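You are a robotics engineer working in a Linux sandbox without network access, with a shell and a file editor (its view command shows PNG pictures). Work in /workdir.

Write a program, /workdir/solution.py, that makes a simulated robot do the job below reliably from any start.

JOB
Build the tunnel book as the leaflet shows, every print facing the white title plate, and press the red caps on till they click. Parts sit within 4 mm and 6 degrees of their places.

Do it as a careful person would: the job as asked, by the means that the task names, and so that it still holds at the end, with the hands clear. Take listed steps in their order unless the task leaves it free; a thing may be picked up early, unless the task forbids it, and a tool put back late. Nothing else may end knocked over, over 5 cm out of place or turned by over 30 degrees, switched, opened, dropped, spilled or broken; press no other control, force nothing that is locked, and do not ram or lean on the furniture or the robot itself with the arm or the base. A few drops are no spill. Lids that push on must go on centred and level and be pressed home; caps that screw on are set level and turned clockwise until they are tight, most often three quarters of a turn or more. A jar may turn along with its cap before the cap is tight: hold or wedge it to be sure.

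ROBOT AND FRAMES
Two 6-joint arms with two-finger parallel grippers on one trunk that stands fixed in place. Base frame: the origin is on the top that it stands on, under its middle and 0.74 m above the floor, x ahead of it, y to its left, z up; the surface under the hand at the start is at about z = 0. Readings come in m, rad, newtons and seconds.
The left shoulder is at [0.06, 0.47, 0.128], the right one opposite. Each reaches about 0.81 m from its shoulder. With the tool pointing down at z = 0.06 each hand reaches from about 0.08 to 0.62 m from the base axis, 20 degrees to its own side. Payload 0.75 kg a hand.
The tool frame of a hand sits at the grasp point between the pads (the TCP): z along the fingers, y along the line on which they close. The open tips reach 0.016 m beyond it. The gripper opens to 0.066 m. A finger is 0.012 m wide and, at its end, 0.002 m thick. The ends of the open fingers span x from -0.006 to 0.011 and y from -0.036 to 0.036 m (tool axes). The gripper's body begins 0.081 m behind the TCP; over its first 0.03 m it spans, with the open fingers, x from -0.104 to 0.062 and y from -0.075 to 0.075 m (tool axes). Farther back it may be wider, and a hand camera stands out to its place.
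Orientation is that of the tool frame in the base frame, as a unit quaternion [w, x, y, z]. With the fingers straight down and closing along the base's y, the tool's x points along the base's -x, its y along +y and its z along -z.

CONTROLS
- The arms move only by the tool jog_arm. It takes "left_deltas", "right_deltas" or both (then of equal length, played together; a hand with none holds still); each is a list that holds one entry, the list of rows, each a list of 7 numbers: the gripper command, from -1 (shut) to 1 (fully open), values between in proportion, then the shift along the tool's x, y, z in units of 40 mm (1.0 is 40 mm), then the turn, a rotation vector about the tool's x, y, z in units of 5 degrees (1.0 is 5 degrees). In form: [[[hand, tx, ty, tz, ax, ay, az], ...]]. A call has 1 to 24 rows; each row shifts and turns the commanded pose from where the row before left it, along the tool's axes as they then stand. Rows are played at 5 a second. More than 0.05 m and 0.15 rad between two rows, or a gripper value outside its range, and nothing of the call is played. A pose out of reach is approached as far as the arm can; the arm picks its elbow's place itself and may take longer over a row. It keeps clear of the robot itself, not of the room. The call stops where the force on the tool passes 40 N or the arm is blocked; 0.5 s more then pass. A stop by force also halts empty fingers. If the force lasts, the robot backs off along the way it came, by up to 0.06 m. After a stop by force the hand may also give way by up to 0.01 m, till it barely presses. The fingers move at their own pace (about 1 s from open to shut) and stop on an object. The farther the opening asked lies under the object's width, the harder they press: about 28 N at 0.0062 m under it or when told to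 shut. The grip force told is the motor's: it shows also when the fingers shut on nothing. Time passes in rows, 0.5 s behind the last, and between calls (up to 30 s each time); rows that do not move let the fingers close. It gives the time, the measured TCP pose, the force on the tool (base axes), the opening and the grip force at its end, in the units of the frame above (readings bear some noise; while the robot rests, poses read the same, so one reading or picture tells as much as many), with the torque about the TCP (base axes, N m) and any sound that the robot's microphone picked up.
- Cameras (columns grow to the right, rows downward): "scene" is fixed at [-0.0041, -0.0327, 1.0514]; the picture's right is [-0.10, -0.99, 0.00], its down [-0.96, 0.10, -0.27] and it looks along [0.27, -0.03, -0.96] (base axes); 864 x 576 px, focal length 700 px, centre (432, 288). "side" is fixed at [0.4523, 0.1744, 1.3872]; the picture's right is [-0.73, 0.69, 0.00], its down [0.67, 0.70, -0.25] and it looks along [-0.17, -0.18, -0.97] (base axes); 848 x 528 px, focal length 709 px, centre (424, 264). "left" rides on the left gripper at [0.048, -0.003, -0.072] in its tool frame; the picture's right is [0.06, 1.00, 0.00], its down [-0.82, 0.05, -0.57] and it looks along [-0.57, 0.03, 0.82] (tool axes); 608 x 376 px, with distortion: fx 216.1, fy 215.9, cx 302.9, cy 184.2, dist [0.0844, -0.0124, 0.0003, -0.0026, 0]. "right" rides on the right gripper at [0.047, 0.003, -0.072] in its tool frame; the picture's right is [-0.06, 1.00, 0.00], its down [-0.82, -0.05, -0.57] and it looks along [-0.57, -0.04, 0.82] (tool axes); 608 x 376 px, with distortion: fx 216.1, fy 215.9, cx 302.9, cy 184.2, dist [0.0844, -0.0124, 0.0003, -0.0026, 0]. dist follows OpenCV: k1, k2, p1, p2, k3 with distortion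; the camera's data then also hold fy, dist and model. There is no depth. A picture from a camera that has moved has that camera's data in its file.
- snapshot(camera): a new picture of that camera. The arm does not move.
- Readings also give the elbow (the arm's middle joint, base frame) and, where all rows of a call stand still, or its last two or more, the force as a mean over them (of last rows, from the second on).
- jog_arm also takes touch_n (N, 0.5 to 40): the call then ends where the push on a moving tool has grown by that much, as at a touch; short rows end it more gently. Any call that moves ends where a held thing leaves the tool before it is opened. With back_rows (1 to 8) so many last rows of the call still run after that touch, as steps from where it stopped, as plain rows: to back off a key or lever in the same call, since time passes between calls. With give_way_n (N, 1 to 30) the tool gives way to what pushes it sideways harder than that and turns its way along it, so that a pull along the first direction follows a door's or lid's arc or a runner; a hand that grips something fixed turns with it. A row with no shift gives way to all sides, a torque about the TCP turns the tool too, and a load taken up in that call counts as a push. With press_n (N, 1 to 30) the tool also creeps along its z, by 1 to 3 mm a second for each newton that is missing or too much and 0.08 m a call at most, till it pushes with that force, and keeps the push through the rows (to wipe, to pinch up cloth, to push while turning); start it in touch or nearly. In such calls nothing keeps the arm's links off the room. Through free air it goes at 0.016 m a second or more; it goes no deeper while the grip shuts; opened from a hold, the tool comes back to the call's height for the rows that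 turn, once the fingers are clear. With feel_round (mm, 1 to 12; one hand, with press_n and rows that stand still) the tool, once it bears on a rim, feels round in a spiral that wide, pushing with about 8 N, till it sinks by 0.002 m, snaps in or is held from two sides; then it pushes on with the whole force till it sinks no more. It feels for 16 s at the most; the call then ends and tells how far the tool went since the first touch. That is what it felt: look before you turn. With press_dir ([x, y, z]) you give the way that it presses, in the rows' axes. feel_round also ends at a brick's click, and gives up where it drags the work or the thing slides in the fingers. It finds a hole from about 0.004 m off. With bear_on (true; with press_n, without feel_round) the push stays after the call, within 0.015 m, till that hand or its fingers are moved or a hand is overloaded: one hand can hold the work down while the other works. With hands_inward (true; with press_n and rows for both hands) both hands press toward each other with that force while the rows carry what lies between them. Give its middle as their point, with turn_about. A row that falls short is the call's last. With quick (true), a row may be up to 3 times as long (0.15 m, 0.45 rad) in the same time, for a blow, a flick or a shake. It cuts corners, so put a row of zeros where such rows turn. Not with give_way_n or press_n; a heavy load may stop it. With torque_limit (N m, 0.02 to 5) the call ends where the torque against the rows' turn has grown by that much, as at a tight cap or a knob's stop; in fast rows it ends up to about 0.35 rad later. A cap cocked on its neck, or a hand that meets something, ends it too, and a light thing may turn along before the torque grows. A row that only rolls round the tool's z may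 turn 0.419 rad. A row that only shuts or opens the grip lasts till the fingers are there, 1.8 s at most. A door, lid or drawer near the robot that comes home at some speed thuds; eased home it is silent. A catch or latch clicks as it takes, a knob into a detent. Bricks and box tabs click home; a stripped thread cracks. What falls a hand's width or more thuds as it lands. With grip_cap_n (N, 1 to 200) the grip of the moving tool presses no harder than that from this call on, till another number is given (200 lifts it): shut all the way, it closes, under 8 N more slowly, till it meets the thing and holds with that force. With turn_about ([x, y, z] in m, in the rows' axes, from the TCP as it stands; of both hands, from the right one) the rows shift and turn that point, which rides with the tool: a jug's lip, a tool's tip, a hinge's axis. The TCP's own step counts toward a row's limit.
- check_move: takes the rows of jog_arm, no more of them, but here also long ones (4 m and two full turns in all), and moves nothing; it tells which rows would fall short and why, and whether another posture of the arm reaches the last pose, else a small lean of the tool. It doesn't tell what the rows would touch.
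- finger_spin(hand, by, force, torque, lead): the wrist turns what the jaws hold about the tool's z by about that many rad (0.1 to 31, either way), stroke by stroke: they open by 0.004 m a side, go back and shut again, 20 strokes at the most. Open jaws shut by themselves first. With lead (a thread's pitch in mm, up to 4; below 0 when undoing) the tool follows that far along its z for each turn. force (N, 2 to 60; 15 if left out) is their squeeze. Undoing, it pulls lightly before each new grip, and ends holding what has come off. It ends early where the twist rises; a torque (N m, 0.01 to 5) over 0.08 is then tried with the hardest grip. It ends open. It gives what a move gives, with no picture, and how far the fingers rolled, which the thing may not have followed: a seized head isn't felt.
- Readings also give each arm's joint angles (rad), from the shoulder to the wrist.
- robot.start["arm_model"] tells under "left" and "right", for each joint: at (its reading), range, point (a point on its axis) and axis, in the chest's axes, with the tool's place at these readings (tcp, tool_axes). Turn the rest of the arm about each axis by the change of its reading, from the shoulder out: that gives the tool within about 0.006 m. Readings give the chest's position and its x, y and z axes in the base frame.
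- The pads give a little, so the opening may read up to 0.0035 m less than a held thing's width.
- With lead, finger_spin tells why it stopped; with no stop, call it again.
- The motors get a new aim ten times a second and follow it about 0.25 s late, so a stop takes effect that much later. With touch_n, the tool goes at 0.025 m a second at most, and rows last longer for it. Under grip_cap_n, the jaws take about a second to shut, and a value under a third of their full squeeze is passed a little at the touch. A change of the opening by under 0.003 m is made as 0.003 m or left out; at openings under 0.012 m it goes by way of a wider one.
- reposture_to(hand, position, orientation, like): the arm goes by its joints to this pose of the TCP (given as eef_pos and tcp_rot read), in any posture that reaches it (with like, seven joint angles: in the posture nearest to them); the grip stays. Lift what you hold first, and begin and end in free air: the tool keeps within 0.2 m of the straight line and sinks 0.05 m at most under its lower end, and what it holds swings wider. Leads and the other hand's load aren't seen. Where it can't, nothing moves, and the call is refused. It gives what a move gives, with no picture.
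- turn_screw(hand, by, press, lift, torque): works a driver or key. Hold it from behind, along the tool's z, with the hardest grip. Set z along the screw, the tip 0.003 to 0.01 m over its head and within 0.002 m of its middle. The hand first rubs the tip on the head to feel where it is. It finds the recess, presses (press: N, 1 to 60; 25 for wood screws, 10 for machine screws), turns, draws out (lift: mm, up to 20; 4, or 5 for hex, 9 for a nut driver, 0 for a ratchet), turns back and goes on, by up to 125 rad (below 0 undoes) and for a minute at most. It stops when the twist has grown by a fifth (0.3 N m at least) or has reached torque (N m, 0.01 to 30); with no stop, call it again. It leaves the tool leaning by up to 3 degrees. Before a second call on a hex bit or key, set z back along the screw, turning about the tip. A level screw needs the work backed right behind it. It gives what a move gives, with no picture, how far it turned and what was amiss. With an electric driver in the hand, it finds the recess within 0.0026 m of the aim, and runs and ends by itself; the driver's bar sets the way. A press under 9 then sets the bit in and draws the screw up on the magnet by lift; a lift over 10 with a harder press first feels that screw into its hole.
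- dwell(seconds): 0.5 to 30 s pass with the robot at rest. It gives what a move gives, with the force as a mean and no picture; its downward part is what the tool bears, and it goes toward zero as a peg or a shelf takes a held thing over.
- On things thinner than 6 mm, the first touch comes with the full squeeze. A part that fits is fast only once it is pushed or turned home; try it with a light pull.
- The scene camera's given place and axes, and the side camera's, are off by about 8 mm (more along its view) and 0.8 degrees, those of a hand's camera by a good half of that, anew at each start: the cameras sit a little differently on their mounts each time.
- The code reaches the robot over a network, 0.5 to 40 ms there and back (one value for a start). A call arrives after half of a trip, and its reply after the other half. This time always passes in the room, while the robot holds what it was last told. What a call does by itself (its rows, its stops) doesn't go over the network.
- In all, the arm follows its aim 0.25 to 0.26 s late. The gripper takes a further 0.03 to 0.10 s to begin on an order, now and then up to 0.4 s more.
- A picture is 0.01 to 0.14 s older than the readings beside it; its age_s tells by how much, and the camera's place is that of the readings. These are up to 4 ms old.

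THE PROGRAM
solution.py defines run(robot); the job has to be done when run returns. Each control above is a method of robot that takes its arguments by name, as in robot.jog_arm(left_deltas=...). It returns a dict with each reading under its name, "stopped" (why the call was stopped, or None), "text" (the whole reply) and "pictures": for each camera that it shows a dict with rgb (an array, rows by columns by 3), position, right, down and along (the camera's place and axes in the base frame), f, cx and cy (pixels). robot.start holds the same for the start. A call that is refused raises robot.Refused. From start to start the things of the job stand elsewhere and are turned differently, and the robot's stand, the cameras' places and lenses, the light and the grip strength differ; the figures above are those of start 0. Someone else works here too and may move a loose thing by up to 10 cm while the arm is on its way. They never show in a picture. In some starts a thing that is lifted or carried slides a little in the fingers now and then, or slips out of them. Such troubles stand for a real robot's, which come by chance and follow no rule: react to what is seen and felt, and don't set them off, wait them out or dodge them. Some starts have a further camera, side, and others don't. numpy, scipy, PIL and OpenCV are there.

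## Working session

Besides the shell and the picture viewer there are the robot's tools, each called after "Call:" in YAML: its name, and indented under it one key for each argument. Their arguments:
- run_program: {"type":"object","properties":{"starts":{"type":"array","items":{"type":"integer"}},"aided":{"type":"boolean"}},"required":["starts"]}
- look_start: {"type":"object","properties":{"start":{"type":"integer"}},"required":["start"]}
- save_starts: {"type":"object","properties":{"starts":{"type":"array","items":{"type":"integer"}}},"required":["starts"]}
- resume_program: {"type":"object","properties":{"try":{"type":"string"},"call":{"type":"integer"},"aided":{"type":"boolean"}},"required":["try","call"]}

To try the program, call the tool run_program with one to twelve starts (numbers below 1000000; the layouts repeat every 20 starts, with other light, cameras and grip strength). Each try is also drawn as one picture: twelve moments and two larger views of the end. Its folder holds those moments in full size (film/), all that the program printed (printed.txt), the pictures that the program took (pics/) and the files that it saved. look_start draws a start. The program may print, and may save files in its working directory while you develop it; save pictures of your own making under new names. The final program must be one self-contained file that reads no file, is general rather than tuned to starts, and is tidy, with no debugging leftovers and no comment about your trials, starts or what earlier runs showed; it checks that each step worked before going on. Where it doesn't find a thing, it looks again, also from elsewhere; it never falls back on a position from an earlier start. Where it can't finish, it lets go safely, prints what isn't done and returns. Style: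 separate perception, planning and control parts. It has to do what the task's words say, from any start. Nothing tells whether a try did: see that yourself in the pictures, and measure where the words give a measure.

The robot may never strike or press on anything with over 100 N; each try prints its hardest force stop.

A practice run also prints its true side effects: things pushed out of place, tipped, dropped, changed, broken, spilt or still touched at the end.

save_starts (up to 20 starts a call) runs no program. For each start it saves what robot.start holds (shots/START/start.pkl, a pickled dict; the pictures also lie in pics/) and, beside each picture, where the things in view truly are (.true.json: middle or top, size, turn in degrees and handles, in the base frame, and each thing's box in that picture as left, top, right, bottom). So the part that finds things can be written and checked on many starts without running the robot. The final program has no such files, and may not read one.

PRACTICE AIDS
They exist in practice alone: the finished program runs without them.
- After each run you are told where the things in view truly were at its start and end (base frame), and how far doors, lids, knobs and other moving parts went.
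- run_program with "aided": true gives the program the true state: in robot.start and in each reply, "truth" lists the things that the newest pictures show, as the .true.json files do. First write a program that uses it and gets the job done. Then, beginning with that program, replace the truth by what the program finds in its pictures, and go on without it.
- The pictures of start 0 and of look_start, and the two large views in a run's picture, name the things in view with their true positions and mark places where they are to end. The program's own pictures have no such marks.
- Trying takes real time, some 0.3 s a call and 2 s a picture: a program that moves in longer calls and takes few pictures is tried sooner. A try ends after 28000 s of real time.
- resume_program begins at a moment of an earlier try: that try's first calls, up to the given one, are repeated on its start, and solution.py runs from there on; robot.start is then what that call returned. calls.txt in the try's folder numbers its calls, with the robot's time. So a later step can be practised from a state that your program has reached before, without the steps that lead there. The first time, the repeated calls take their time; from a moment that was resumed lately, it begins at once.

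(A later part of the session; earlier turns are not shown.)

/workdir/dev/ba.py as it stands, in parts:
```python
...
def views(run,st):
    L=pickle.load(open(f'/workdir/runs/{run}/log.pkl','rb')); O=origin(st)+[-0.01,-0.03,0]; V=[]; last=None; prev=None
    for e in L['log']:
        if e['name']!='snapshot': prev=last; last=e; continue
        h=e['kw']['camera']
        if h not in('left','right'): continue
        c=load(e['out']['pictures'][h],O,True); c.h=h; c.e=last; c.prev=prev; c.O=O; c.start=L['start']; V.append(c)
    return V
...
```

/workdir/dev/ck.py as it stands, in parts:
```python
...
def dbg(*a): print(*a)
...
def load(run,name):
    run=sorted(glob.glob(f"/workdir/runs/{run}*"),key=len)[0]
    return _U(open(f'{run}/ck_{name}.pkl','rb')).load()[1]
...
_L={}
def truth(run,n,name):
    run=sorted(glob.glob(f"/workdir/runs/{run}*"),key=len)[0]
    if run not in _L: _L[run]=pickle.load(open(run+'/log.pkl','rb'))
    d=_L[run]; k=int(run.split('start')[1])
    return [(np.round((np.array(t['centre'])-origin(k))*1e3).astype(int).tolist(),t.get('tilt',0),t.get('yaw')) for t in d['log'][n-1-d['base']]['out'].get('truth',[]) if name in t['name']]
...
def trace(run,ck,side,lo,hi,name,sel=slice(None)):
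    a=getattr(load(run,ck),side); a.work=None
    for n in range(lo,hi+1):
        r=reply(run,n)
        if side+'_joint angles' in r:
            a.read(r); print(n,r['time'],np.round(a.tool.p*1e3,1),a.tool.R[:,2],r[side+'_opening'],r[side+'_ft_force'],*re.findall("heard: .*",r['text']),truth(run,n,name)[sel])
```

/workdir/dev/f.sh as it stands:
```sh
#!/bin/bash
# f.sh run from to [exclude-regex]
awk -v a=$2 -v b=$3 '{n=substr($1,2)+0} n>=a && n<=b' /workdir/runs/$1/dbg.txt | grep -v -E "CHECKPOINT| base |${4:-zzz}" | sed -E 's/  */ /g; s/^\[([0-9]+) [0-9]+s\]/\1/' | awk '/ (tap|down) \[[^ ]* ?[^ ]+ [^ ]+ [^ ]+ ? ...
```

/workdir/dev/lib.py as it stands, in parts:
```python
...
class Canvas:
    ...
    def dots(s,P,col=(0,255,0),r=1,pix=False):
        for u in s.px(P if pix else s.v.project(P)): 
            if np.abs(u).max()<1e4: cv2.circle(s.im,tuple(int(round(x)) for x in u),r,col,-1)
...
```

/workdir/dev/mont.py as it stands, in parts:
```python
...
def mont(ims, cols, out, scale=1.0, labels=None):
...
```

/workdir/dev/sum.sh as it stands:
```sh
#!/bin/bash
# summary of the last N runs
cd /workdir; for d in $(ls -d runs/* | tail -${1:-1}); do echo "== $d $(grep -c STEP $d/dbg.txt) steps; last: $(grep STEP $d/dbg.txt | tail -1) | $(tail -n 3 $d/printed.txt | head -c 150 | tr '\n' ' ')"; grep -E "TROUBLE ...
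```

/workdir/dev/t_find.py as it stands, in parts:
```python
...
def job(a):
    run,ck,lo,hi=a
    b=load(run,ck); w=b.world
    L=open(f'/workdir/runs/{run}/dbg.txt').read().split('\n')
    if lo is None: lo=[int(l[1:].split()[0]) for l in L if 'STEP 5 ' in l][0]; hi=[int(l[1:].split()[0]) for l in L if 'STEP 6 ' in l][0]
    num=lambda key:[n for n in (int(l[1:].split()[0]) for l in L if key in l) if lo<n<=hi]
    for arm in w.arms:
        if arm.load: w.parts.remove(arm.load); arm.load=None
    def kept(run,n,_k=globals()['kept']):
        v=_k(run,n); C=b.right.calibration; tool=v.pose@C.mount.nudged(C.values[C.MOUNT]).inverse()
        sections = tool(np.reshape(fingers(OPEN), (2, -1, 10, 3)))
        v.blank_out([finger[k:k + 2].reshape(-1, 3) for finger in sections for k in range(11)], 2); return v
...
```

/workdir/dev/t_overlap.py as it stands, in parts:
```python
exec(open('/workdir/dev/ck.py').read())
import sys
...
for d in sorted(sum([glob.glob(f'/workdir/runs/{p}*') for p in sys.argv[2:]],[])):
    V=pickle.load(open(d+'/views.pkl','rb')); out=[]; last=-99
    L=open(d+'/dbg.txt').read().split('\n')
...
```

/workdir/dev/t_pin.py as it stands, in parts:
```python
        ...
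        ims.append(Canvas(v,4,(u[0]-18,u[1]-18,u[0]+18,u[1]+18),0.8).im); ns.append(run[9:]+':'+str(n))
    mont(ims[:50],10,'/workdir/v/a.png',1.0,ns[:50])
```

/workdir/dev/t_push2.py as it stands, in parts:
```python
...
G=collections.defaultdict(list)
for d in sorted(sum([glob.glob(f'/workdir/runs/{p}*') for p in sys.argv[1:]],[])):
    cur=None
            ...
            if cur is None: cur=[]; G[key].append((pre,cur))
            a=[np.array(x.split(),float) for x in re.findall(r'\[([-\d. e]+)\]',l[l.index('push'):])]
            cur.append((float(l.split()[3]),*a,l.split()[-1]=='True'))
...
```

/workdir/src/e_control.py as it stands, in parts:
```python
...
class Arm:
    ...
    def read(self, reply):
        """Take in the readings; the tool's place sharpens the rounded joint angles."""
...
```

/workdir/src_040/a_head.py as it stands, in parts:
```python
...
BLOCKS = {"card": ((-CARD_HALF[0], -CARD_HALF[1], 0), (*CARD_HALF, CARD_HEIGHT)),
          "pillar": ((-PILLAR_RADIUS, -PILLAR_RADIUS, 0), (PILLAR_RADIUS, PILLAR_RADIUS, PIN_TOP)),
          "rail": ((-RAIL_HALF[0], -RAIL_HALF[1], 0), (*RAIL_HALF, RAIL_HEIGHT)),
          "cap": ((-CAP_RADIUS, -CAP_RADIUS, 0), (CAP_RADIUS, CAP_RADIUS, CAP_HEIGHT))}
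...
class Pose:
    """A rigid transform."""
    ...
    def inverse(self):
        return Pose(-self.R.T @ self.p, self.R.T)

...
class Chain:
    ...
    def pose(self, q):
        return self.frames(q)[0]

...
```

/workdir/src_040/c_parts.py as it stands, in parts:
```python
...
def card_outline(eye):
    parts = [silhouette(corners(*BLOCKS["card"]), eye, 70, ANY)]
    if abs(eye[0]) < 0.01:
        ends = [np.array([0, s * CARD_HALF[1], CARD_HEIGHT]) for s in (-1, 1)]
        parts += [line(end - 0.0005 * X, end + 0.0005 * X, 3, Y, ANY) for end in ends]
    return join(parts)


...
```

Call:
run_program:
  starts: [56,54,44,43,53]
  aided: true

```text
start 56: the program ran to its end; ended at 489 s after 287 calls; force stops 8, the hardest at 40 N; side effects: tunnel card blue is still touched; picture: runs/041_start56/film.png
truly, at the start (base frame, m): black scene card middle [0.275, 0.25, 0.071], turned -90.0 degrees; green scene card middle [0.395, 0.25, 0.071], turned -90.0 degrees; teal scene card middle [0.195, 0.25, 0.071], turned -90.0 degrees; blue scene card middle [0.315, 0.25, 0.071], turned -90.0 degrees; purple scene card middle [0.235, 0.25, 0.071], turned -90.0 degrees; orange scene card middle [0.355, 0.25, 0.071], turned -90.0 degrees; pillar middle [0.205, -0.13, 0.08], turned 90.0 degrees; pillar middle [0.265, -0.13, 0.08], turned 90.0 degrees; pillar middle [0.325, -0.13, 0.08], turned 90.0 degrees; pillar middle [0.385, -0.13, 0.08], turned 90.0 degrees; top rail middle [0.285, -0.252, 0.023], turned -90.0 degrees; top rail middle [0.285, -0.318, 0.023], turned -90.0 degrees; red end cap middle [0.185, -0.21, 0.027], turned 14.0 degrees; red end cap middle [0.145, -0.217, 0.009], turned -143.0 degrees; red end cap middle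 [0.325, -0.192, 0.027], turned 90.0 degrees; red end cap middle [0.413, 0.012, 0.027], turned -82.0 degrees
truly, at the end (base frame, m): black scene card middle [0.272, 0.25, 0.071], turned -90.0 degrees; green scene card middle [0.395, 0.25, 0.071], turned -90.0 degrees; teal scene card middle [0.195, 0.25, 0.071], turned -90.0 degrees; blue scene card middle [0.316, 0.25, 0.086], turned -90.0 degrees; purple scene card middle [0.318, 0.02, 0.077], turned -90.0 degrees; orange scene card middle [0.34, 0.02, 0.077], turned -90.0 degrees; pillar middle [0.205, -0.13, 0.08], turned 90.0 degrees; pillar middle [0.265, -0.13, 0.08], turned 90.0 degrees; pillar middle [0.325, -0.13, 0.08], turned 90.0 degrees; pillar middle [0.385, -0.13, 0.08], turned 90.0 degrees; top rail middle [0.1, 0.087, 0.005], turned 0.0 degrees; top rail middle [0.285, -0.318, 0.023], turned -90.0 degrees; red end cap middle [0.185, -0.21, 0.027], turned 14.0 degrees; red end cap middle [0.061, -0.134, 0.009], turned -83.0 degrees; red end cap middle [0.325, -0.192, 0.027], turned 90.0 degrees; red end cap middle [0.102, -0.133, 0.009], turned -105.0 degrees
Stopped: the left arm has no way there. Not done: the blue card, the teal card, the green card, the black card, pillar 1, pillar 2, pillar 3, pillar 4, rail 1, rail 2, cap 1, cap 2, cap 3, cap 4, clearing the hands

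start 54: the program ran to its end; ended at 446 s after 292 calls; force stops 0; side effects: none; picture: runs/041_start54/film.png
truly, at the start (base frame, m): black scene card middle [0.275, 0.25, 0.071], turned -90.0 degrees; green scene card middle [0.395, 0.25, 0.071], turned -90.0 degrees; teal scene card middle [0.195, 0.25, 0.071], turned -90.0 degrees; blue scene card middle [0.315, 0.25, 0.071], turned -90.0 degrees; purple scene card middle [0.235, 0.25, 0.071], turned -90.0 degrees; orange scene card middle [0.355, 0.25, 0.071], turned -90.0 degrees; pillar middle [0.205, -0.13, 0.08], turned 90.0 degrees; pillar middle [0.265, -0.13, 0.08], turned 90.0 degrees; pillar middle [0.325, -0.13, 0.08], turned 90.0 degrees; pillar middle [0.385, -0.13, 0.08], turned 90.0 degrees; top rail middle [0.387, -0.226, 0.023], turned -93.0 degrees; top rail middle [0.288, -0.37, 0.02], turned -43.0 degrees; red end cap middle [0.223, -0.222, 0.027], turned -98.0 degrees; red end cap middle [0.103, -0.151, 0.009], turned 180.0 degrees; red end cap middle [0.468, -0.108, 0.027], turned 111.0 degrees; red end cap middle [0.415, -0.087, 0.027], turned 159.0 degrees
truly, at the end (base frame, m): black scene card middle [0.23, 0.019, 0.077], turned -90.0 degrees; green scene card middle [0.254, 0.019, 0.077], turned -90.0 degrees; teal scene card middle [0.274, 0.019, 0.077], turned -90.0 degrees; blue scene card middle [0.298, 0.019, 0.077], turned -90.0 degrees; purple scene card middle [0.32, 0.02, 0.077], turned -90.0 degrees; orange scene card middle [0.34, 0.019, 0.077], turned -90.0 degrees; pillar middle [0.205, -0.13, 0.08], turned 90.0 degrees; pillar middle [0.265, -0.13, 0.08], turned 90.0 degrees; pillar middle [0.325, -0.13, 0.08], turned 90.0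 degrees; pillar middle [0.385, -0.13, 0.08], turned 90.0 degrees; top rail middle [0.387, -0.226, 0.023], turned -93.0 degrees; top rail middle [0.101, 0.09, 0.005], turned 0.0 degrees; red end cap middle [0.223, -0.222, 0.027], turned -98.0 degrees; red end cap middle [0.103, -0.151, 0.009], turned 180.0 degrees; red end cap middle [0.06, -0.174, 0.009], turned 51.0 degrees; red end cap middle [0.061, -0.133, 0.009], turned -102.0 degrees

start 44: the program ran to its end; ended at 514 s after 336 calls; force stops 0; side effects: none; picture: runs/041_start44/film.png
truly, at the start (base frame, m): black scene card middle [0.275, 0.25, 0.071], turned -90.0 degrees; green scene card middle [0.395, 0.25, 0.071], turned -90.0 degrees; teal scene card middle [0.195, 0.25, 0.071], turned -90.0 degrees; blue scene card middle [0.315, 0.25, 0.071], turned -90.0 degrees; purple scene card middle [0.235, 0.25, 0.071], turned -90.0 degrees; orange scene card middle [0.355, 0.25, 0.071], turned -90.0 degrees; pillar middle [0.205, -0.13, 0.08], turned 90.0 degrees; pillar middle [0.265, -0.13, 0.08], turned 90.0 degrees; pillar middle [0.325, -0.13, 0.08], turned 90.0 degrees; pillar middle [0.385, -0.13, 0.08], turned 90.0 degrees; top rail middle [0.285, -0.252, 0.023], turned -90.0 degrees; top rail middle [0.376, -0.359, 0.023], turned 41.0 degrees; red end cap middle [0.168, -0.22, 0.027], turned -122.0 degrees; red end cap middle [0.109, -0.206, 0.009], turned 86.0 degrees; red end cap middle [0.405, 0.063, 0.027], turned 143.0 degrees; red end cap middle [0.453, 0.021, 0.027], turned -5.0 degrees
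truly, at the end (base frame, m): black scene card middle [0.23, 0.021, 0.077], turned -90.0 degrees; green scene card middle [0.25, 0.021, 0.077], turned -90.0 degrees; teal scene card middle [0.276, 0.02, 0.077], turned -90.0 degrees; blue scene card middle [0.298, 0.02, 0.077], turned -90.0 degrees; purple scene card middle [0.32, 0.021, 0.077], turned -90.0 degrees; orange scene card middle [0.342, 0.022, 0.077], turned -90.0 degrees; pillar middle [0.205, -0.13, 0.08], turned 90.0 degrees; pillar middle [0.265, -0.13, 0.08], turned 90.0 degrees; pillar middle [0.325, -0.13, 0.08], turned 90.0 degrees; pillar middle [0.385, -0.13, 0.08], turned 90.0 degrees; top rail middle [0.285, -0.252, 0.023], turned -90.0 degrees; top rail middle [0.099, 0.089, 0.005], turned 180.0 degrees; red end cap middle [0.168, -0.22, 0.027], turned -122.0 degrees; red end cap middle [0.109, -0.206, 0.009], turned 86.0 degrees; red end cap middle [0.1, -0.131, 0.009], turned 101.0 degrees; red end cap middle [0.058, -0.133, 0.009], turned 131.0 degrees

start 43: the program ran to its end; ended at 376 s after 275 calls; force stops 0; side effects: none; picture: runs/041_start43/film.png
truly, at the start (base frame, m): black scene card middle [0.325, 0.25, 0.071], turned -90.0 degrees; green scene card middle [0.445, 0.25, 0.071], turned -90.0 degrees; teal scene card middle [0.245, 0.25, 0.071], turned -90.0 degrees; blue scene card middle [0.365, 0.25, 0.071], turned -90.0 degrees; purple scene card middle [0.285, 0.25, 0.071], turned -90.0 degrees; orange scene card middle [0.405, 0.25, 0.071], turned -90.0 degrees; pillar middle [0.255, -0.13, 0.08], turned 90.0 degrees; pillar middle [0.315, -0.13, 0.08], turned 90.0 degrees; pillar middle [0.375, -0.13, 0.08], turned 90.0 degrees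; pillar middle [0.435, -0.13, 0.08], turned 90.0 degrees; top rail middle [0.335, -0.252, 0.023], turned -90.0 degrees; top rail middle [0.357, -0.356, 0.023], turned -65.0 degrees; red end cap middle [0.163, -0.188, 0.009], turned -107.0 degrees; red end cap middle [0.232, -0.211, 0.027], turned -58.0 degrees; red end cap middle [0.501, -0.167, 0.027], turned 139.0 degrees; red end cap middle [0.474, 0.098, 0.027], turned -140.0 degrees
truly, at the end (base frame, m): black scene card middle [0.28, 0.021, 0.077], turned -90.0 degrees; green scene card middle [0.304, 0.02, 0.077], turned -90.0 degrees; teal scene card middle [0.326, 0.02, 0.077], turned -90.0 degrees; blue scene card middle [0.346, 0.02, 0.077], turned -90.0 degrees; purple scene card middle [0.368, 0.02, 0.077], turned -90.0 degrees; orange scene card middle [0.392, 0.02, 0.077], turned -90.0 degrees; pillar middle [0.255, -0.13, 0.08], turned 90.0 degrees; pillar middle [0.315, -0.13, 0.08], turned 90.0 degrees; pillar middle [0.375, -0.13, 0.08], turned 90.0 degrees; pillar middle [0.435, -0.13, 0.08], turned 90.0 degrees; top rail middle [0.335, -0.252, 0.023], turned -90.0 degrees; top rail middle [0.15, 0.035, 0.005], turned 0.0 degrees; red end cap middle [0.163, -0.188, 0.009], turned -107.0 degrees; red end cap middle [0.232, -0.211, 0.027], turned -58.0 degrees; red end cap middle [0.501, -0.167, 0.027], turned 139.0 degrees; red end cap middle [0.474, 0.098, 0.027], turned -140.0 degrees

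start 53: the program ran to its end; ended at 672 s after 475 calls; force stops 0; side effects: none; picture: runs/041_start53/film.png
truly, at the start (base frame, m): black scene card middle [0.325, 0.25, 0.071], turned -90.0 degrees; green scene card middle [0.445, 0.25, 0.071], turned -90.0 degrees; teal scene card middle [0.245, 0.25, 0.071], turned -90.0 degrees; blue scene card middle [0.365, 0.25, 0.071], turned -90.0 degrees; purple scene card middle [0.285, 0.25, 0.071], turned -90.0 degrees; orange scene card middle [0.405, 0.25, 0.071], turned -90.0 degrees; pillar middle [0.255, -0.13, 0.08], turned 90.0 degrees; pillar middle [0.315, -0.13, 0.08], turned 90.0 degrees; pillar middle [0.375, -0.13, 0.08], turned 90.0 degrees; pillar middle [0.435, -0.13, 0.08], turned 90.0 degrees; top rail middle [0.335, -0.252, 0.023], turned -90.0 degrees; top rail middle [0.373, -0.358, 0.023], turned 121.0 degrees; red end cap middle [0.175, -0.208, 0.009], turned 94.0 degrees; red end cap middle [0.171, -0.154, 0.009], turned 43.0 degrees; red end cap middle [0.492, -0.086, 0.027], turned 52.0 degrees; red end cap middle [0.435, -0.192, 0.027], turned 90.0 degrees
truly, at the end (base frame, m): black scene card middle [0.322, 0.25, 0.071], turned -90.0 degrees; green scene card middle [0.445, 0.25, 0.071], turned -90.0 degrees; teal scene card middle [0.241, 0.242, 0.079], turned -91.0 degrees; blue scene card middle [0.348, 0.02, 0.077], turned -90.0 degrees; purple scene card middle [0.368, 0.02, 0.077], turned -90.0 degrees; orange scene card middle [0.392, 0.021, 0.077], turned -90.0 degrees; pillar middle [0.255, -0.13, 0.08], turned 90.0 degrees; pillar middle [0.315, -0.13, 0.08], turned 90.0 degrees; pillar middle [0.375, -0.13, 0.08], turned 90.0 degrees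; pillar middle [0.435, -0.13, 0.08], turned 90.0 degrees; top rail middle [0.335, -0.252, 0.023], turned -90.0 degrees; top rail middle [0.15, 0.031, 0.005], turned -180.0 degrees; red end cap middle [0.175, -0.208, 0.009], turned 94.0 degrees; red end cap middle [0.171, -0.154, 0.009], turned 43.0 degrees; red end cap middle [0.492, -0.086, 0.027], turned 52.0 degrees; red end cap middle [0.435, -0.192, 0.027], turned 90.0 degrees
Stopped: a card didn't find its slot. Not done: the teal card, the green card, the black card, pillar 1, pillar 2, pillar 3, pillar 4, rail 1, rail 2, cap 1, cap 2, cap 3, cap 4, clearing the hands
```

```bash
cd /workdir && dev/sum.sh 5; python3 dev/t_cardstat.py 041
```

```text
== runs/041_start43 13 steps; last: [232 324s] STEP 12 the black card 0 | 
== runs/041_start44 14 steps; last: [320 497s] STEP 12 the black card 1 | 
[320 497s] TROUBLE a card didn't find its slot
== runs/041_start53 19 steps; last: [461 650s] STEP 10  0 | Stopped: a card didn't find its slot. Not done: the teal card, the green card, the black card, pillar 1, pillar 2, pillar 3, pillar 4, rail 1, rail 2,
[213 320s] TROUBLE a card didn't find its slot
[251 370s] TROUBLE a card didn't find its slot
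[286 416s] TROUBLE a card didn't find its slot
[321 463s] TROUBLE a card didn't find its slot
[357 510s] TROUBLE a card didn't find its slot
[392 558s] TROUBLE a card didn't find its slot
[427 604s] TROUBLE a card didn't find its slot
[461 650s] TROUBLE a card didn't find its slot
== runs/041_start54 14 steps; last: [275 429s] STEP 12 the black card 1 | 
[275 429s] TROUBLE a card didn't enter its slot
== runs/041_start56 25 steps; last: [281 484s] STEP 9  7 | Stopped: the left arm has no way there. Not done: the blue card, the teal card, the green card, the black card, pillar 1, pillar 2, pillar 3, pillar 4
[210 342s] TROUBLE a card didn't find its slot
[212 350s] TROUBLE the left arm has no way there
[216 366s] TROUBLE the left arm has no way there
[220 382s] TROUBLE the left arm has no way there
[224 398s] TROUBLE the left arm has no way there
[228 414s] TROUBLE the left arm has no way there
[232 430s] TROUBLE the left arm has no way there
[236 446s] TROUBLE the left arm has no way there
far  0 2 bad 0 z0  42.3±0.0 n   1.5±0.5 peck x   0.3±0.2 y  -6.0±0.5 z  -4.0±0.5 drag y  -0.3±0.2 lev y   0.7±0.2 pivot  -1.1±0.1
far  1 2 bad 0 z0 - n   1.0±0.0 peck x   0.6±0.5 y  -4.3±0.4 z  -4.2±0.9 drag y  -0.7±0.2 lev y   0.3±0.6 pivot  -1.5±0.2
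far  2 2 bad 0 z0  40.8±0.0 n   3.0±1.0 peck x   0.7±0.2 y  -4.2±0.6 z  -3.8±0.1 drag y  -0.2±0.8 lev y   1.8±0.8 pivot  -0.2±0.4
far  3 2 bad 1 z0  53.3±0.0 n  13.0±12.0 peck x   0.9±0.0 y  -2.3±0.0 z  -4.2±0.0 drag y  -0.3±0.0 lev y   1.3±0.0 pivot  -0.8±0.0
far  4 1 bad 0 z0  41.1±0.0 n   5.0±0.0 peck x   0.0±0.0 y  -8.1±0.0 z  -4.0±0.0 drag y   0.5±0.0 lev y   2.4±0.0 pivot  -3.0±0.0
far  5 1 bad 0 z0  39.7±0.0 n  12.0±0.0 peck x   0.4±0.0 y  -5.3±0.0 z  -5.6±0.0 drag y   0.4±0.0 lev y   1.1±0.0 pivot  -2.8±0.0
near 0 3 bad 0 z0  42.2±0.0 n   1.3±0.5 peck x   0.1±0.6 y  -3.7±0.6 z  -5.7±0.6 drag y  -0.3±0.5 lev y   1.4±0.6 pivot  -1.4±0.5
near 1 3 bad 0 z0  41.2±0.1 n   2.7±1.2 peck x  -0.5±1.2 y  -3.5±1.3 z  -5.6±0.7 drag y  -0.9±0.9 lev y   1.1±0.3 pivot  -2.0±0.8
near 2 3 bad 1 z0  45.7±6.0 n   5.0±2.9 peck x  -0.8±0.6 y  -3.5±2.2 z  -4.7±1.1 drag y  -1.2±1.3 lev y   0.2±0.7 pivot   0.5±0.6
near 3 2 bad 0 z0  41.3±0.0 n   2.0±1.0 peck x   0.4±0.4 y  -3.2±2.0 z  -5.8±0.2 drag y  -0.5±0.3 lev y   0.5±0.6 pivot  -1.1±0.1
near 4 2 bad 0 z0  41.5±0.2 n   5.0±0.0 peck x  -1.9±1.0 y  -3.8±1.0 z  -4.9±0.9 drag y  -0.3±0.2 lev y   1.6±0.3 pivot  -3.3±0.4
near 5 2 bad 2 z0  42.4±1.1 n  14.5±10.5 peck x  -0.6±0.0 y  -2.5±0.0 z  -4.1±0.0 drag y   1.7±0.0 lev y   0.3±0.0 pivot  -3.9±0.0
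041_start44 5 didn't find i 0.9:43.5 -0.4:43.3 -0.6:43.1 -0.5:43.0 -1.0:42.7 -2.4:42.5 -2.8:42.4 -4.3:39.5 -7.5:42.1 4.6:41.8 3.6:41.6 3.9:41.3 3.6:41.2 2.2:41.1 0.6:40.9 -0.1:40.9 -2.9:40.7 -2.4:40.7 -2.7:40.4 -1.8:40.2 -1.7:40.3 -4.6:40.8 -4.8:40.6 -4.9:40.7 -7.6:40.6 deeper [0. 0. 0.] 
041_start53 3 didn't find i 2.3:53.3 0.8:53.1 0.6:53.2 0.5:53.2 0.7:53.2 0.1:53.6 -0.5:53.1 -0.5:53.0 -0.8:52.6 6.9:52.3 6.6:52.2 4.9:52.4 4.8:52.0 4.2:52.1 3.9:52.2 2.9:52.0 1.7:51.4 2.1:51.7 1.1:51.2 0.6:51.6 -0.3:51.2 -1.0:51.4 -1.5:51.3 -2.4:51.2 -3.1:51.0 deeper [0. 0. 0.] 
041_start54 5 didn't enter  1.4:41.2 1.4:41.0 0.7:40.9 -1.1:37.9 deeper [-0.7 -2.3 -9.5] [-1.  -3.7 -8.1 -0.7 -2.4 -2.9]
041_start56 2 didn't find i 2.3:54.2 0.6:54.0 0.8:53.8 -0.8:53.3 -1.2:53.2 -1.0:53.2 -1.1:52.9 -2.4:52.6 -1.2:37.9 deeper [ 1.6 -9.  -4.8] 
041_start56 2 t arm stopped  deeper [0. 0. 0.] 
```

```bash
cd /workdir && dev/f.sh 041_start56 190 218 settled; tail -12 runs/041_start56/dbg.txt | cut -c1-150; grep -E "STEP 10|in hand" runs/041_start53/dbg.txt | sed -n '/STEP 10/,$p' | grep -v STEP | cut -c1-150| head -4; dev/f.sh 041_start44 285 336 "settled| tap"; cat > /tmp/a.py <<'E'
exec(open('/workdir/dev/ck.py').read())
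ims=[]
for run,key in (('041_start56','STEP 9 '),('041_start53','STEP 10 ')):
    L=open(f'/workdir/runs/{run}/dbg.txt').read(); L=L[L.index(key):].split('\n'); n=[int(l[1:].split()[0]) for l in L if 'in hand' in l][0]
    v=kept(run,n); c=Canvas(v,2.5,(170,196,410,376),0.7); P=v.more['part']; c.dots(P(card_outline(P.inverse()(v.pose.p)).points),r=1); ims.append(c.im); print(truth(run,n,'blue' if '56' in run else 'teal'))
mont(ims,2,'/workdir/v/a.png',1.0,[1,2])
E
python3 /tmp/a.py
```

```text
190 gripped 2.20
192 go left [ 14.5 45.2 164.6] 19
195 in hand 74 85 [ 0.7 19. -3.4 197.4 -5.4 -11.5] at [15.3 16.3 68.6]
[13.3 45.8 54.2] [11.6 44.8 54. ] [11.8 44.5 53.8] [10.2 43.5 53.3] [ 9.8 43.5 53.2] [10. 43. 53.2] [ 9.9 42. 52.9] [ 8.6 41.1 52.6] [ 9.8 47.6 37.9] 
208 peck [-0.7 -7.8 -4. -2. -5.4 11.8]
209 deeper [ 1.6 -9. -4.8 1.4 -6.6 11.8]
210 TROUBLE a card didn't find its slot
210 STEP 9 the blue card 1
212 go left [ 13.8 44.6 160.3] None
212 TROUBLE the left arm has no way there
212 STEP 9 the blue card 2
212 go right [-140. -120. 90.] 20
216 go left [ 13.8 44.6 160.3] None
216 TROUBLE the left arm has no way there
216 STEP 9 the blue card 3
216 go right [-140. -120. 90.] 20
[275 479s] STEP 9  6
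[276 479s]   in hand 44 45 [ -2.3  -3.2   1.1 -34.   13.8 -43. ] at [ 29.5 228.1  39.8]
[276 479s]   go left [ 29.  263.  160.4] 5
[278 481s]   in hand 41 41 [  3.2   2.9  -0.3  29.6 -26.   37.8] at [ 28.2 238.5  43.2]
[281 484s] TROUBLE the left arm stopped: stopped in row 1 (left hand): the force on the tool passed its limit at 40 N (the readings are from after the
[281 484s] CHECKPOINT t281 281
[281 484s] STEP 9  7
[282 484s]   in hand 38 42 [-0.6  6.7 -1.5 54.5  9.2 12.3] at [ 38.1 233.1  39. ]
[282 484s]   go left [ 29.6 261.9 159.6] 5
[284 486s]   in hand 39 39 [ -0.6  -4.    1.1 -42.4   3.6  -5.2] at [ 20.  231.3  44.5]
[287 488s] TROUBLE the left arm stopped: stopped in row 1 (left hand): the force on the tool passed its limit at 40 N (the readings are from after the
[287 488s] CHECKPOINT t287 287
[177 270s]   in hand 69 92 [  0.8  17.7  -8.  179.3  -9.5   4. ] at [-9.7 13.5 61.6]
[216 322s]   in hand 83 91 [-0.2 -1.9 -5.9 16.6  2.1 -0.1] at [-6.5 -5.6 69.6]
[254 371s]   in hand 85 90 [-1.  -0.3 -0.1 -2.3  8.8 -1.6] at [-8.7 -6.  70.5]
[289 417s]   in hand 85 90 [-0.  -0.3  0.4 -3.1  0.4  0. ] at [-8.1 -2.4 71.7]
285 go left [-51.5 43.7 166.2] 23
288 in hand 63 82 [ -0.9 -0.7 -10.1 26.1 5.3 -9. ] at [-55.9 -4. 61.3]
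320 TROUBLE a card didn't find its slot
320 STEP 12 the black card 1
320 go left [-51.6 47.2 175. ] 3
323 in hand 73 84 [ 3.1 13.4 -7.3 144.6 -32.7 4.1] at [-44.5 9.5 62.8]
326 peck [-0.2 -2.1 -4. -0.2 0.1 11.1]
327 deeper [-0.8 -3.3 -9.2 -0.6 -1.1 6.1]
328 dragged [-2.2 0.9 -8.8 -1.9 3.2 6.7]
329 level [ -0.3 0.1 -13.6 0.2 1.3 -13.6]
331 in hand 72 78 [ -0.3 -2. 0.8 -19.3 3.7 0.5] at [-55.4 -1.3 29.1]
331 seen [ -0.6 -1.9 -13.9 -0.1 -0.7 -11.8]
333 down [ -0.6 -0.3 -15.7 -0.5 0.9 -15.9]
336 confirm black 48 49 [ 0.4 -0.4 -0.1 -0.1 -4.5 -1. ] False
[([14, 13, 108], 1, -90.0)]
[([-11, 11, 109], 2, -90.0)]
```

View /workdir/v/a.png

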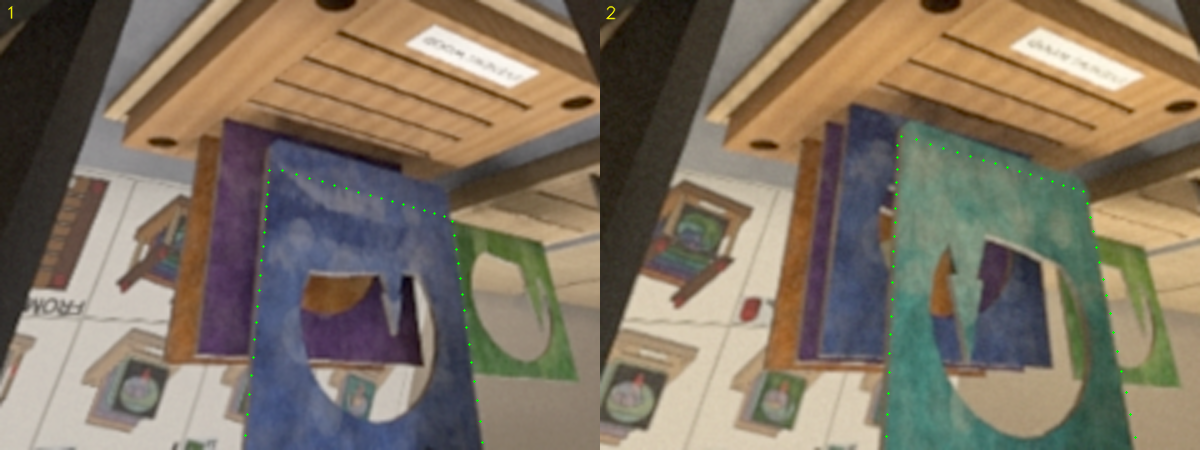

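```bash
cd /workdir && cat > dev/t_slide3.py <<'E'
exec(open('/workdir/dev/ck.py').read())
import sys
# true slide of held things relative to the tool since the grip, and the error of the in-hand estimate
for d in sorted(sum([glob.glob(f'/workdir/runs/{p}*') for p in sys.argv[1:]],[])):
    run=d.split('/')[-1]; V=pickle.load(open(d+'/views.pkl','rb')); out=[]
    for l in open(d+'/dbg.txt'):
        if 'in hand' in l:
            n=int(l[1:].split()[0]); v=V[n]; k=v['kind']; P=Pose(*v['part']); c=P(np.mean(BLOCKS[k],0))*1e3
            T=[np.array(t[0]) for t in truth(run,n,k)]
            if not T: continue
            t=min(T,key=lambda t:np.linalg.norm(t-c)); a=np.array(re.findall(r'\[([-\d. e]+)\]',l[l.index('in hand'):])[0].split(),float)
            e=c-t
            if abs(e[2])>3.2 and np.linalg.norm(e)<25: out.append(f'{k}@{n} seen{a[2]:.0f} err{e[2]:.0f} {l.split()[4]}/{l.split()[5]};')
    _L.clear()
    if out: print(run,*out)
E
python3 dev/t_slide3.py 037 038 039 040 041 | cut -c1-330
```

```text
037_start11 cap@509 seen-5 err-5 29/32; cap@538 seen-6 err-5 16/32;
037_start12 card@279 seen2 err3 66/79; pillar@371 seen-9 err-13 53/108;
037_start17 pillar@346 seen-6 err-6 45/92; cap@557 seen-4 err-4 26/30; cap@558 seen-0 err-4 26/30;
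037_start7 cap@510 seen-6 err-7 26/35;
037_start9 pillar@349 seen-2 err-3 62/77; cap@608 seen-6 err-8 24/35; cap@612 seen0 err-8 28/34; cap@614 seen0 err-8 31/35; cap@652 seen-4 err-5 24/33;
038_start1 pillar@408 seen0 err16 56/58;
038_start6 pillar@466 seen2 err-4 71/122;
039_start21 cap@513 seen-0 err-4 29/32;
039_start30 pillar@309 seen-2 err-4 51/72;
040_start54 pillar@470 seen-4 err-4 64/90;
040_start56 cap@123 seen-0 err4 28/29;
041_start44 card@288 seen-10 err3 63/82;
041_start53 card@177 seen-8 err5 69/92;
041_start56 card@195 seen-3 err13 74/85; card@237 seen-4 err7 40/41; card@239 seen0 err8 40/40; card@245 seen-3 err7 40/42; card@247 seen-1 err6 41/43; card@250 seen-1 err6 42/45; card@252 seen0 err6 37/42; card@257 seen-0 err5 46/46; card@259 seen-0 err5 43/43; card@264 seen1 err5 47/47; card@266 seen1 err6 41/41; card@271 seen
```

```bash
cd /workdir && cat > /tmp/a.py <<'E'
exec(open('/workdir/dev/ck.py').read())
trace('041_start56',9,'left',190,196,'blue')
trace('041_start44',12,'left',283,289,'black')
trace('041_start53',10,'left',172,178,'teal')
E
python3 /tmp/a.py | sed 's/  */ /g'; grep -E "in hand.* -[45]\.[0-9] +-?[0-9.]+ +-?[0-9.]+ +-?[0-9.]+ ?\] at" runs/040_start5[36]/dbg.txt | cut -c1-150
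```

```text
190 314.0 [ 29.3 262.7 118.3] [ 0. -0.6 -0.8] 0.0022 [1.3, 0.1, 6.3] [([30, 230, 71], 0, -90.0)]
191 315.3 [ 29.6 262.9 141.9] [ 0.01 -0.6 -0.8 ] 0.0022 [0.3, -0.1, -9.3] [([30, 240, 80], 10, -90.0)]
192 316.1 [ 29.9 261.4 157.4] [ 0.01 -0.6 -0.8 ] 0.0022 [2.5, -0.9, -9.2] [([30, 238, 95], 10, -90.0)]
193 320.7 [ 15.3 46.4 165.5] [-0.01 -0.73 -0.68] 0.0022 [2.2, -1.2, 4.9] [([14, 13, 108], 1, -90.0)]
196 323.7 [ 15.2 44.6 153.4] [ 0.01 -0.85 -0.53] 0.0022 [0.0, -1.5, 5.4] [([15, 1, 103], 10, -89.0)]
283 444.9 [-10.1 261. 119.6] [-0. -0.61 -0.79] 0.0026 [-4.1, 0.6, -0.2] [([-10, 230, 71], 0, -90.0)]
284 446.2 [ -9.4 261. 142.5] [ 0. -0.61 -0.8 ] 0.0023 [-0.3, -1.0, -9.8] [([-9, 230, 81], 2, -90.0)]
285 446.9 [ -9.3 261.6 156.8] [-0. -0.6 -0.8] 0.0023 [0.0, -0.9, -9.3] [([-10, 231, 95], 3, -90.0)]
286 452.4 [-54.8 44.3 166.4] [-0. -0.73 -0.68] 0.0023 [1.7, 0.7, 4.3] [([-55, 4, 110], 7, -91.0)]
289 453.9 [-52.2 46.6 167.8] [ 0.01 -0.75 -0.66] 0.0023 [8.0, -12.3, 0.4] [([-52, 5, 112], 9, -90.0)]
172 263.6 [-88.2 261.8 119.7] [ 0. -0.61 -0.8 ] 0.0024 [2.0, -3.0, 0.9] [([-89, 230, 71], 1, -90.0)]
173 265.0 [-89.4 262.9 141.9] [-0. -0.6 -0.8] 0.0021 [1.0, 0.3, -8.9] [([-90, 240, 81], 11, -90.0)]
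174 265.7 [-89.6 261.8 157.9] [-0. -0.6 -0.8] 0.0021 [1.2, 0.5, -8.4] [([-90, 239, 97], 11, -90.0)]
175 270.4 [ -9.9 43.9 164.6] [-0.01 -0.73 -0.69] 0.0021 [1.8, -1.9, 6.4] [([-11, 11, 109], 2, -90.0)]
178 273.2 [ -6.2 45.4 157.6] [-0.01 -0.84 -0.55] 0.0021 [1.0, -2.1, 4.3] [([-7, 3, 108], 8, -90.0)]
runs/040_start53/dbg.txt:[240 345s]   in hand 86 96 [ -0.6  -4.6  -5.3 -42.1  -0.5 -11.9] at [-53.3  -9.4  64. ]
runs/040_start56/dbg.txt:[244 386s]   in hand 78 84 [ -1.1  -5.8  -4.3 -63.1   7.6 -15.8] at [-33.6 -10.   66.9]
```

```bash
cd /workdir && ls && wc -l src/* && diff -r src src_040; cat dev/j.sh
```

```text
dev
pics
runs
shots
solution.py
src
src_037
src_039
src_040
start0
v
   180 src/a_head.py
   435 src/b_vision.py
   340 src/c_parts.py
   461 src/d_plan.py
   221 src/e_control.py
   635 src/f_job.py
  2272 total
diff -r src/e_control.py src_040/e_control.py
194c194
<         q, trim, least, self.work = self.q, np.zeros(6), 12.5 * part.snapped, part
---
>         q, trim, least, self.work = self.q, np.zeros(6), 18 * part.snapped, part
204c204
<             trim += 0.6 * (q - self.q) * (1, 0, 1, 1, 1, 1)
---
>             trim += 0.8 * (q - self.q) * (1, 0, 1, 1, 1, 1)
diff -r src/f_job.py src_040/f_job.py
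358c358
<     CARD_GRASP = Pose((0, 0.032, 0.101), leaning(-90, 37))
---
>     CARD_GRASP = Pose((0, 0, 0.101), leaning(-90, 37))
#!/bin/bash
# usage: j.sh [STOP] [checkpoint]
cd /workdir; RESUME=$2 dev/build.sh src/a_head.py src/b_vision.py src/c_parts.py src/d_plan.py src/e_control.py src/f_job.py
echo "STOP = ${1:-None}" >> solution.py
```

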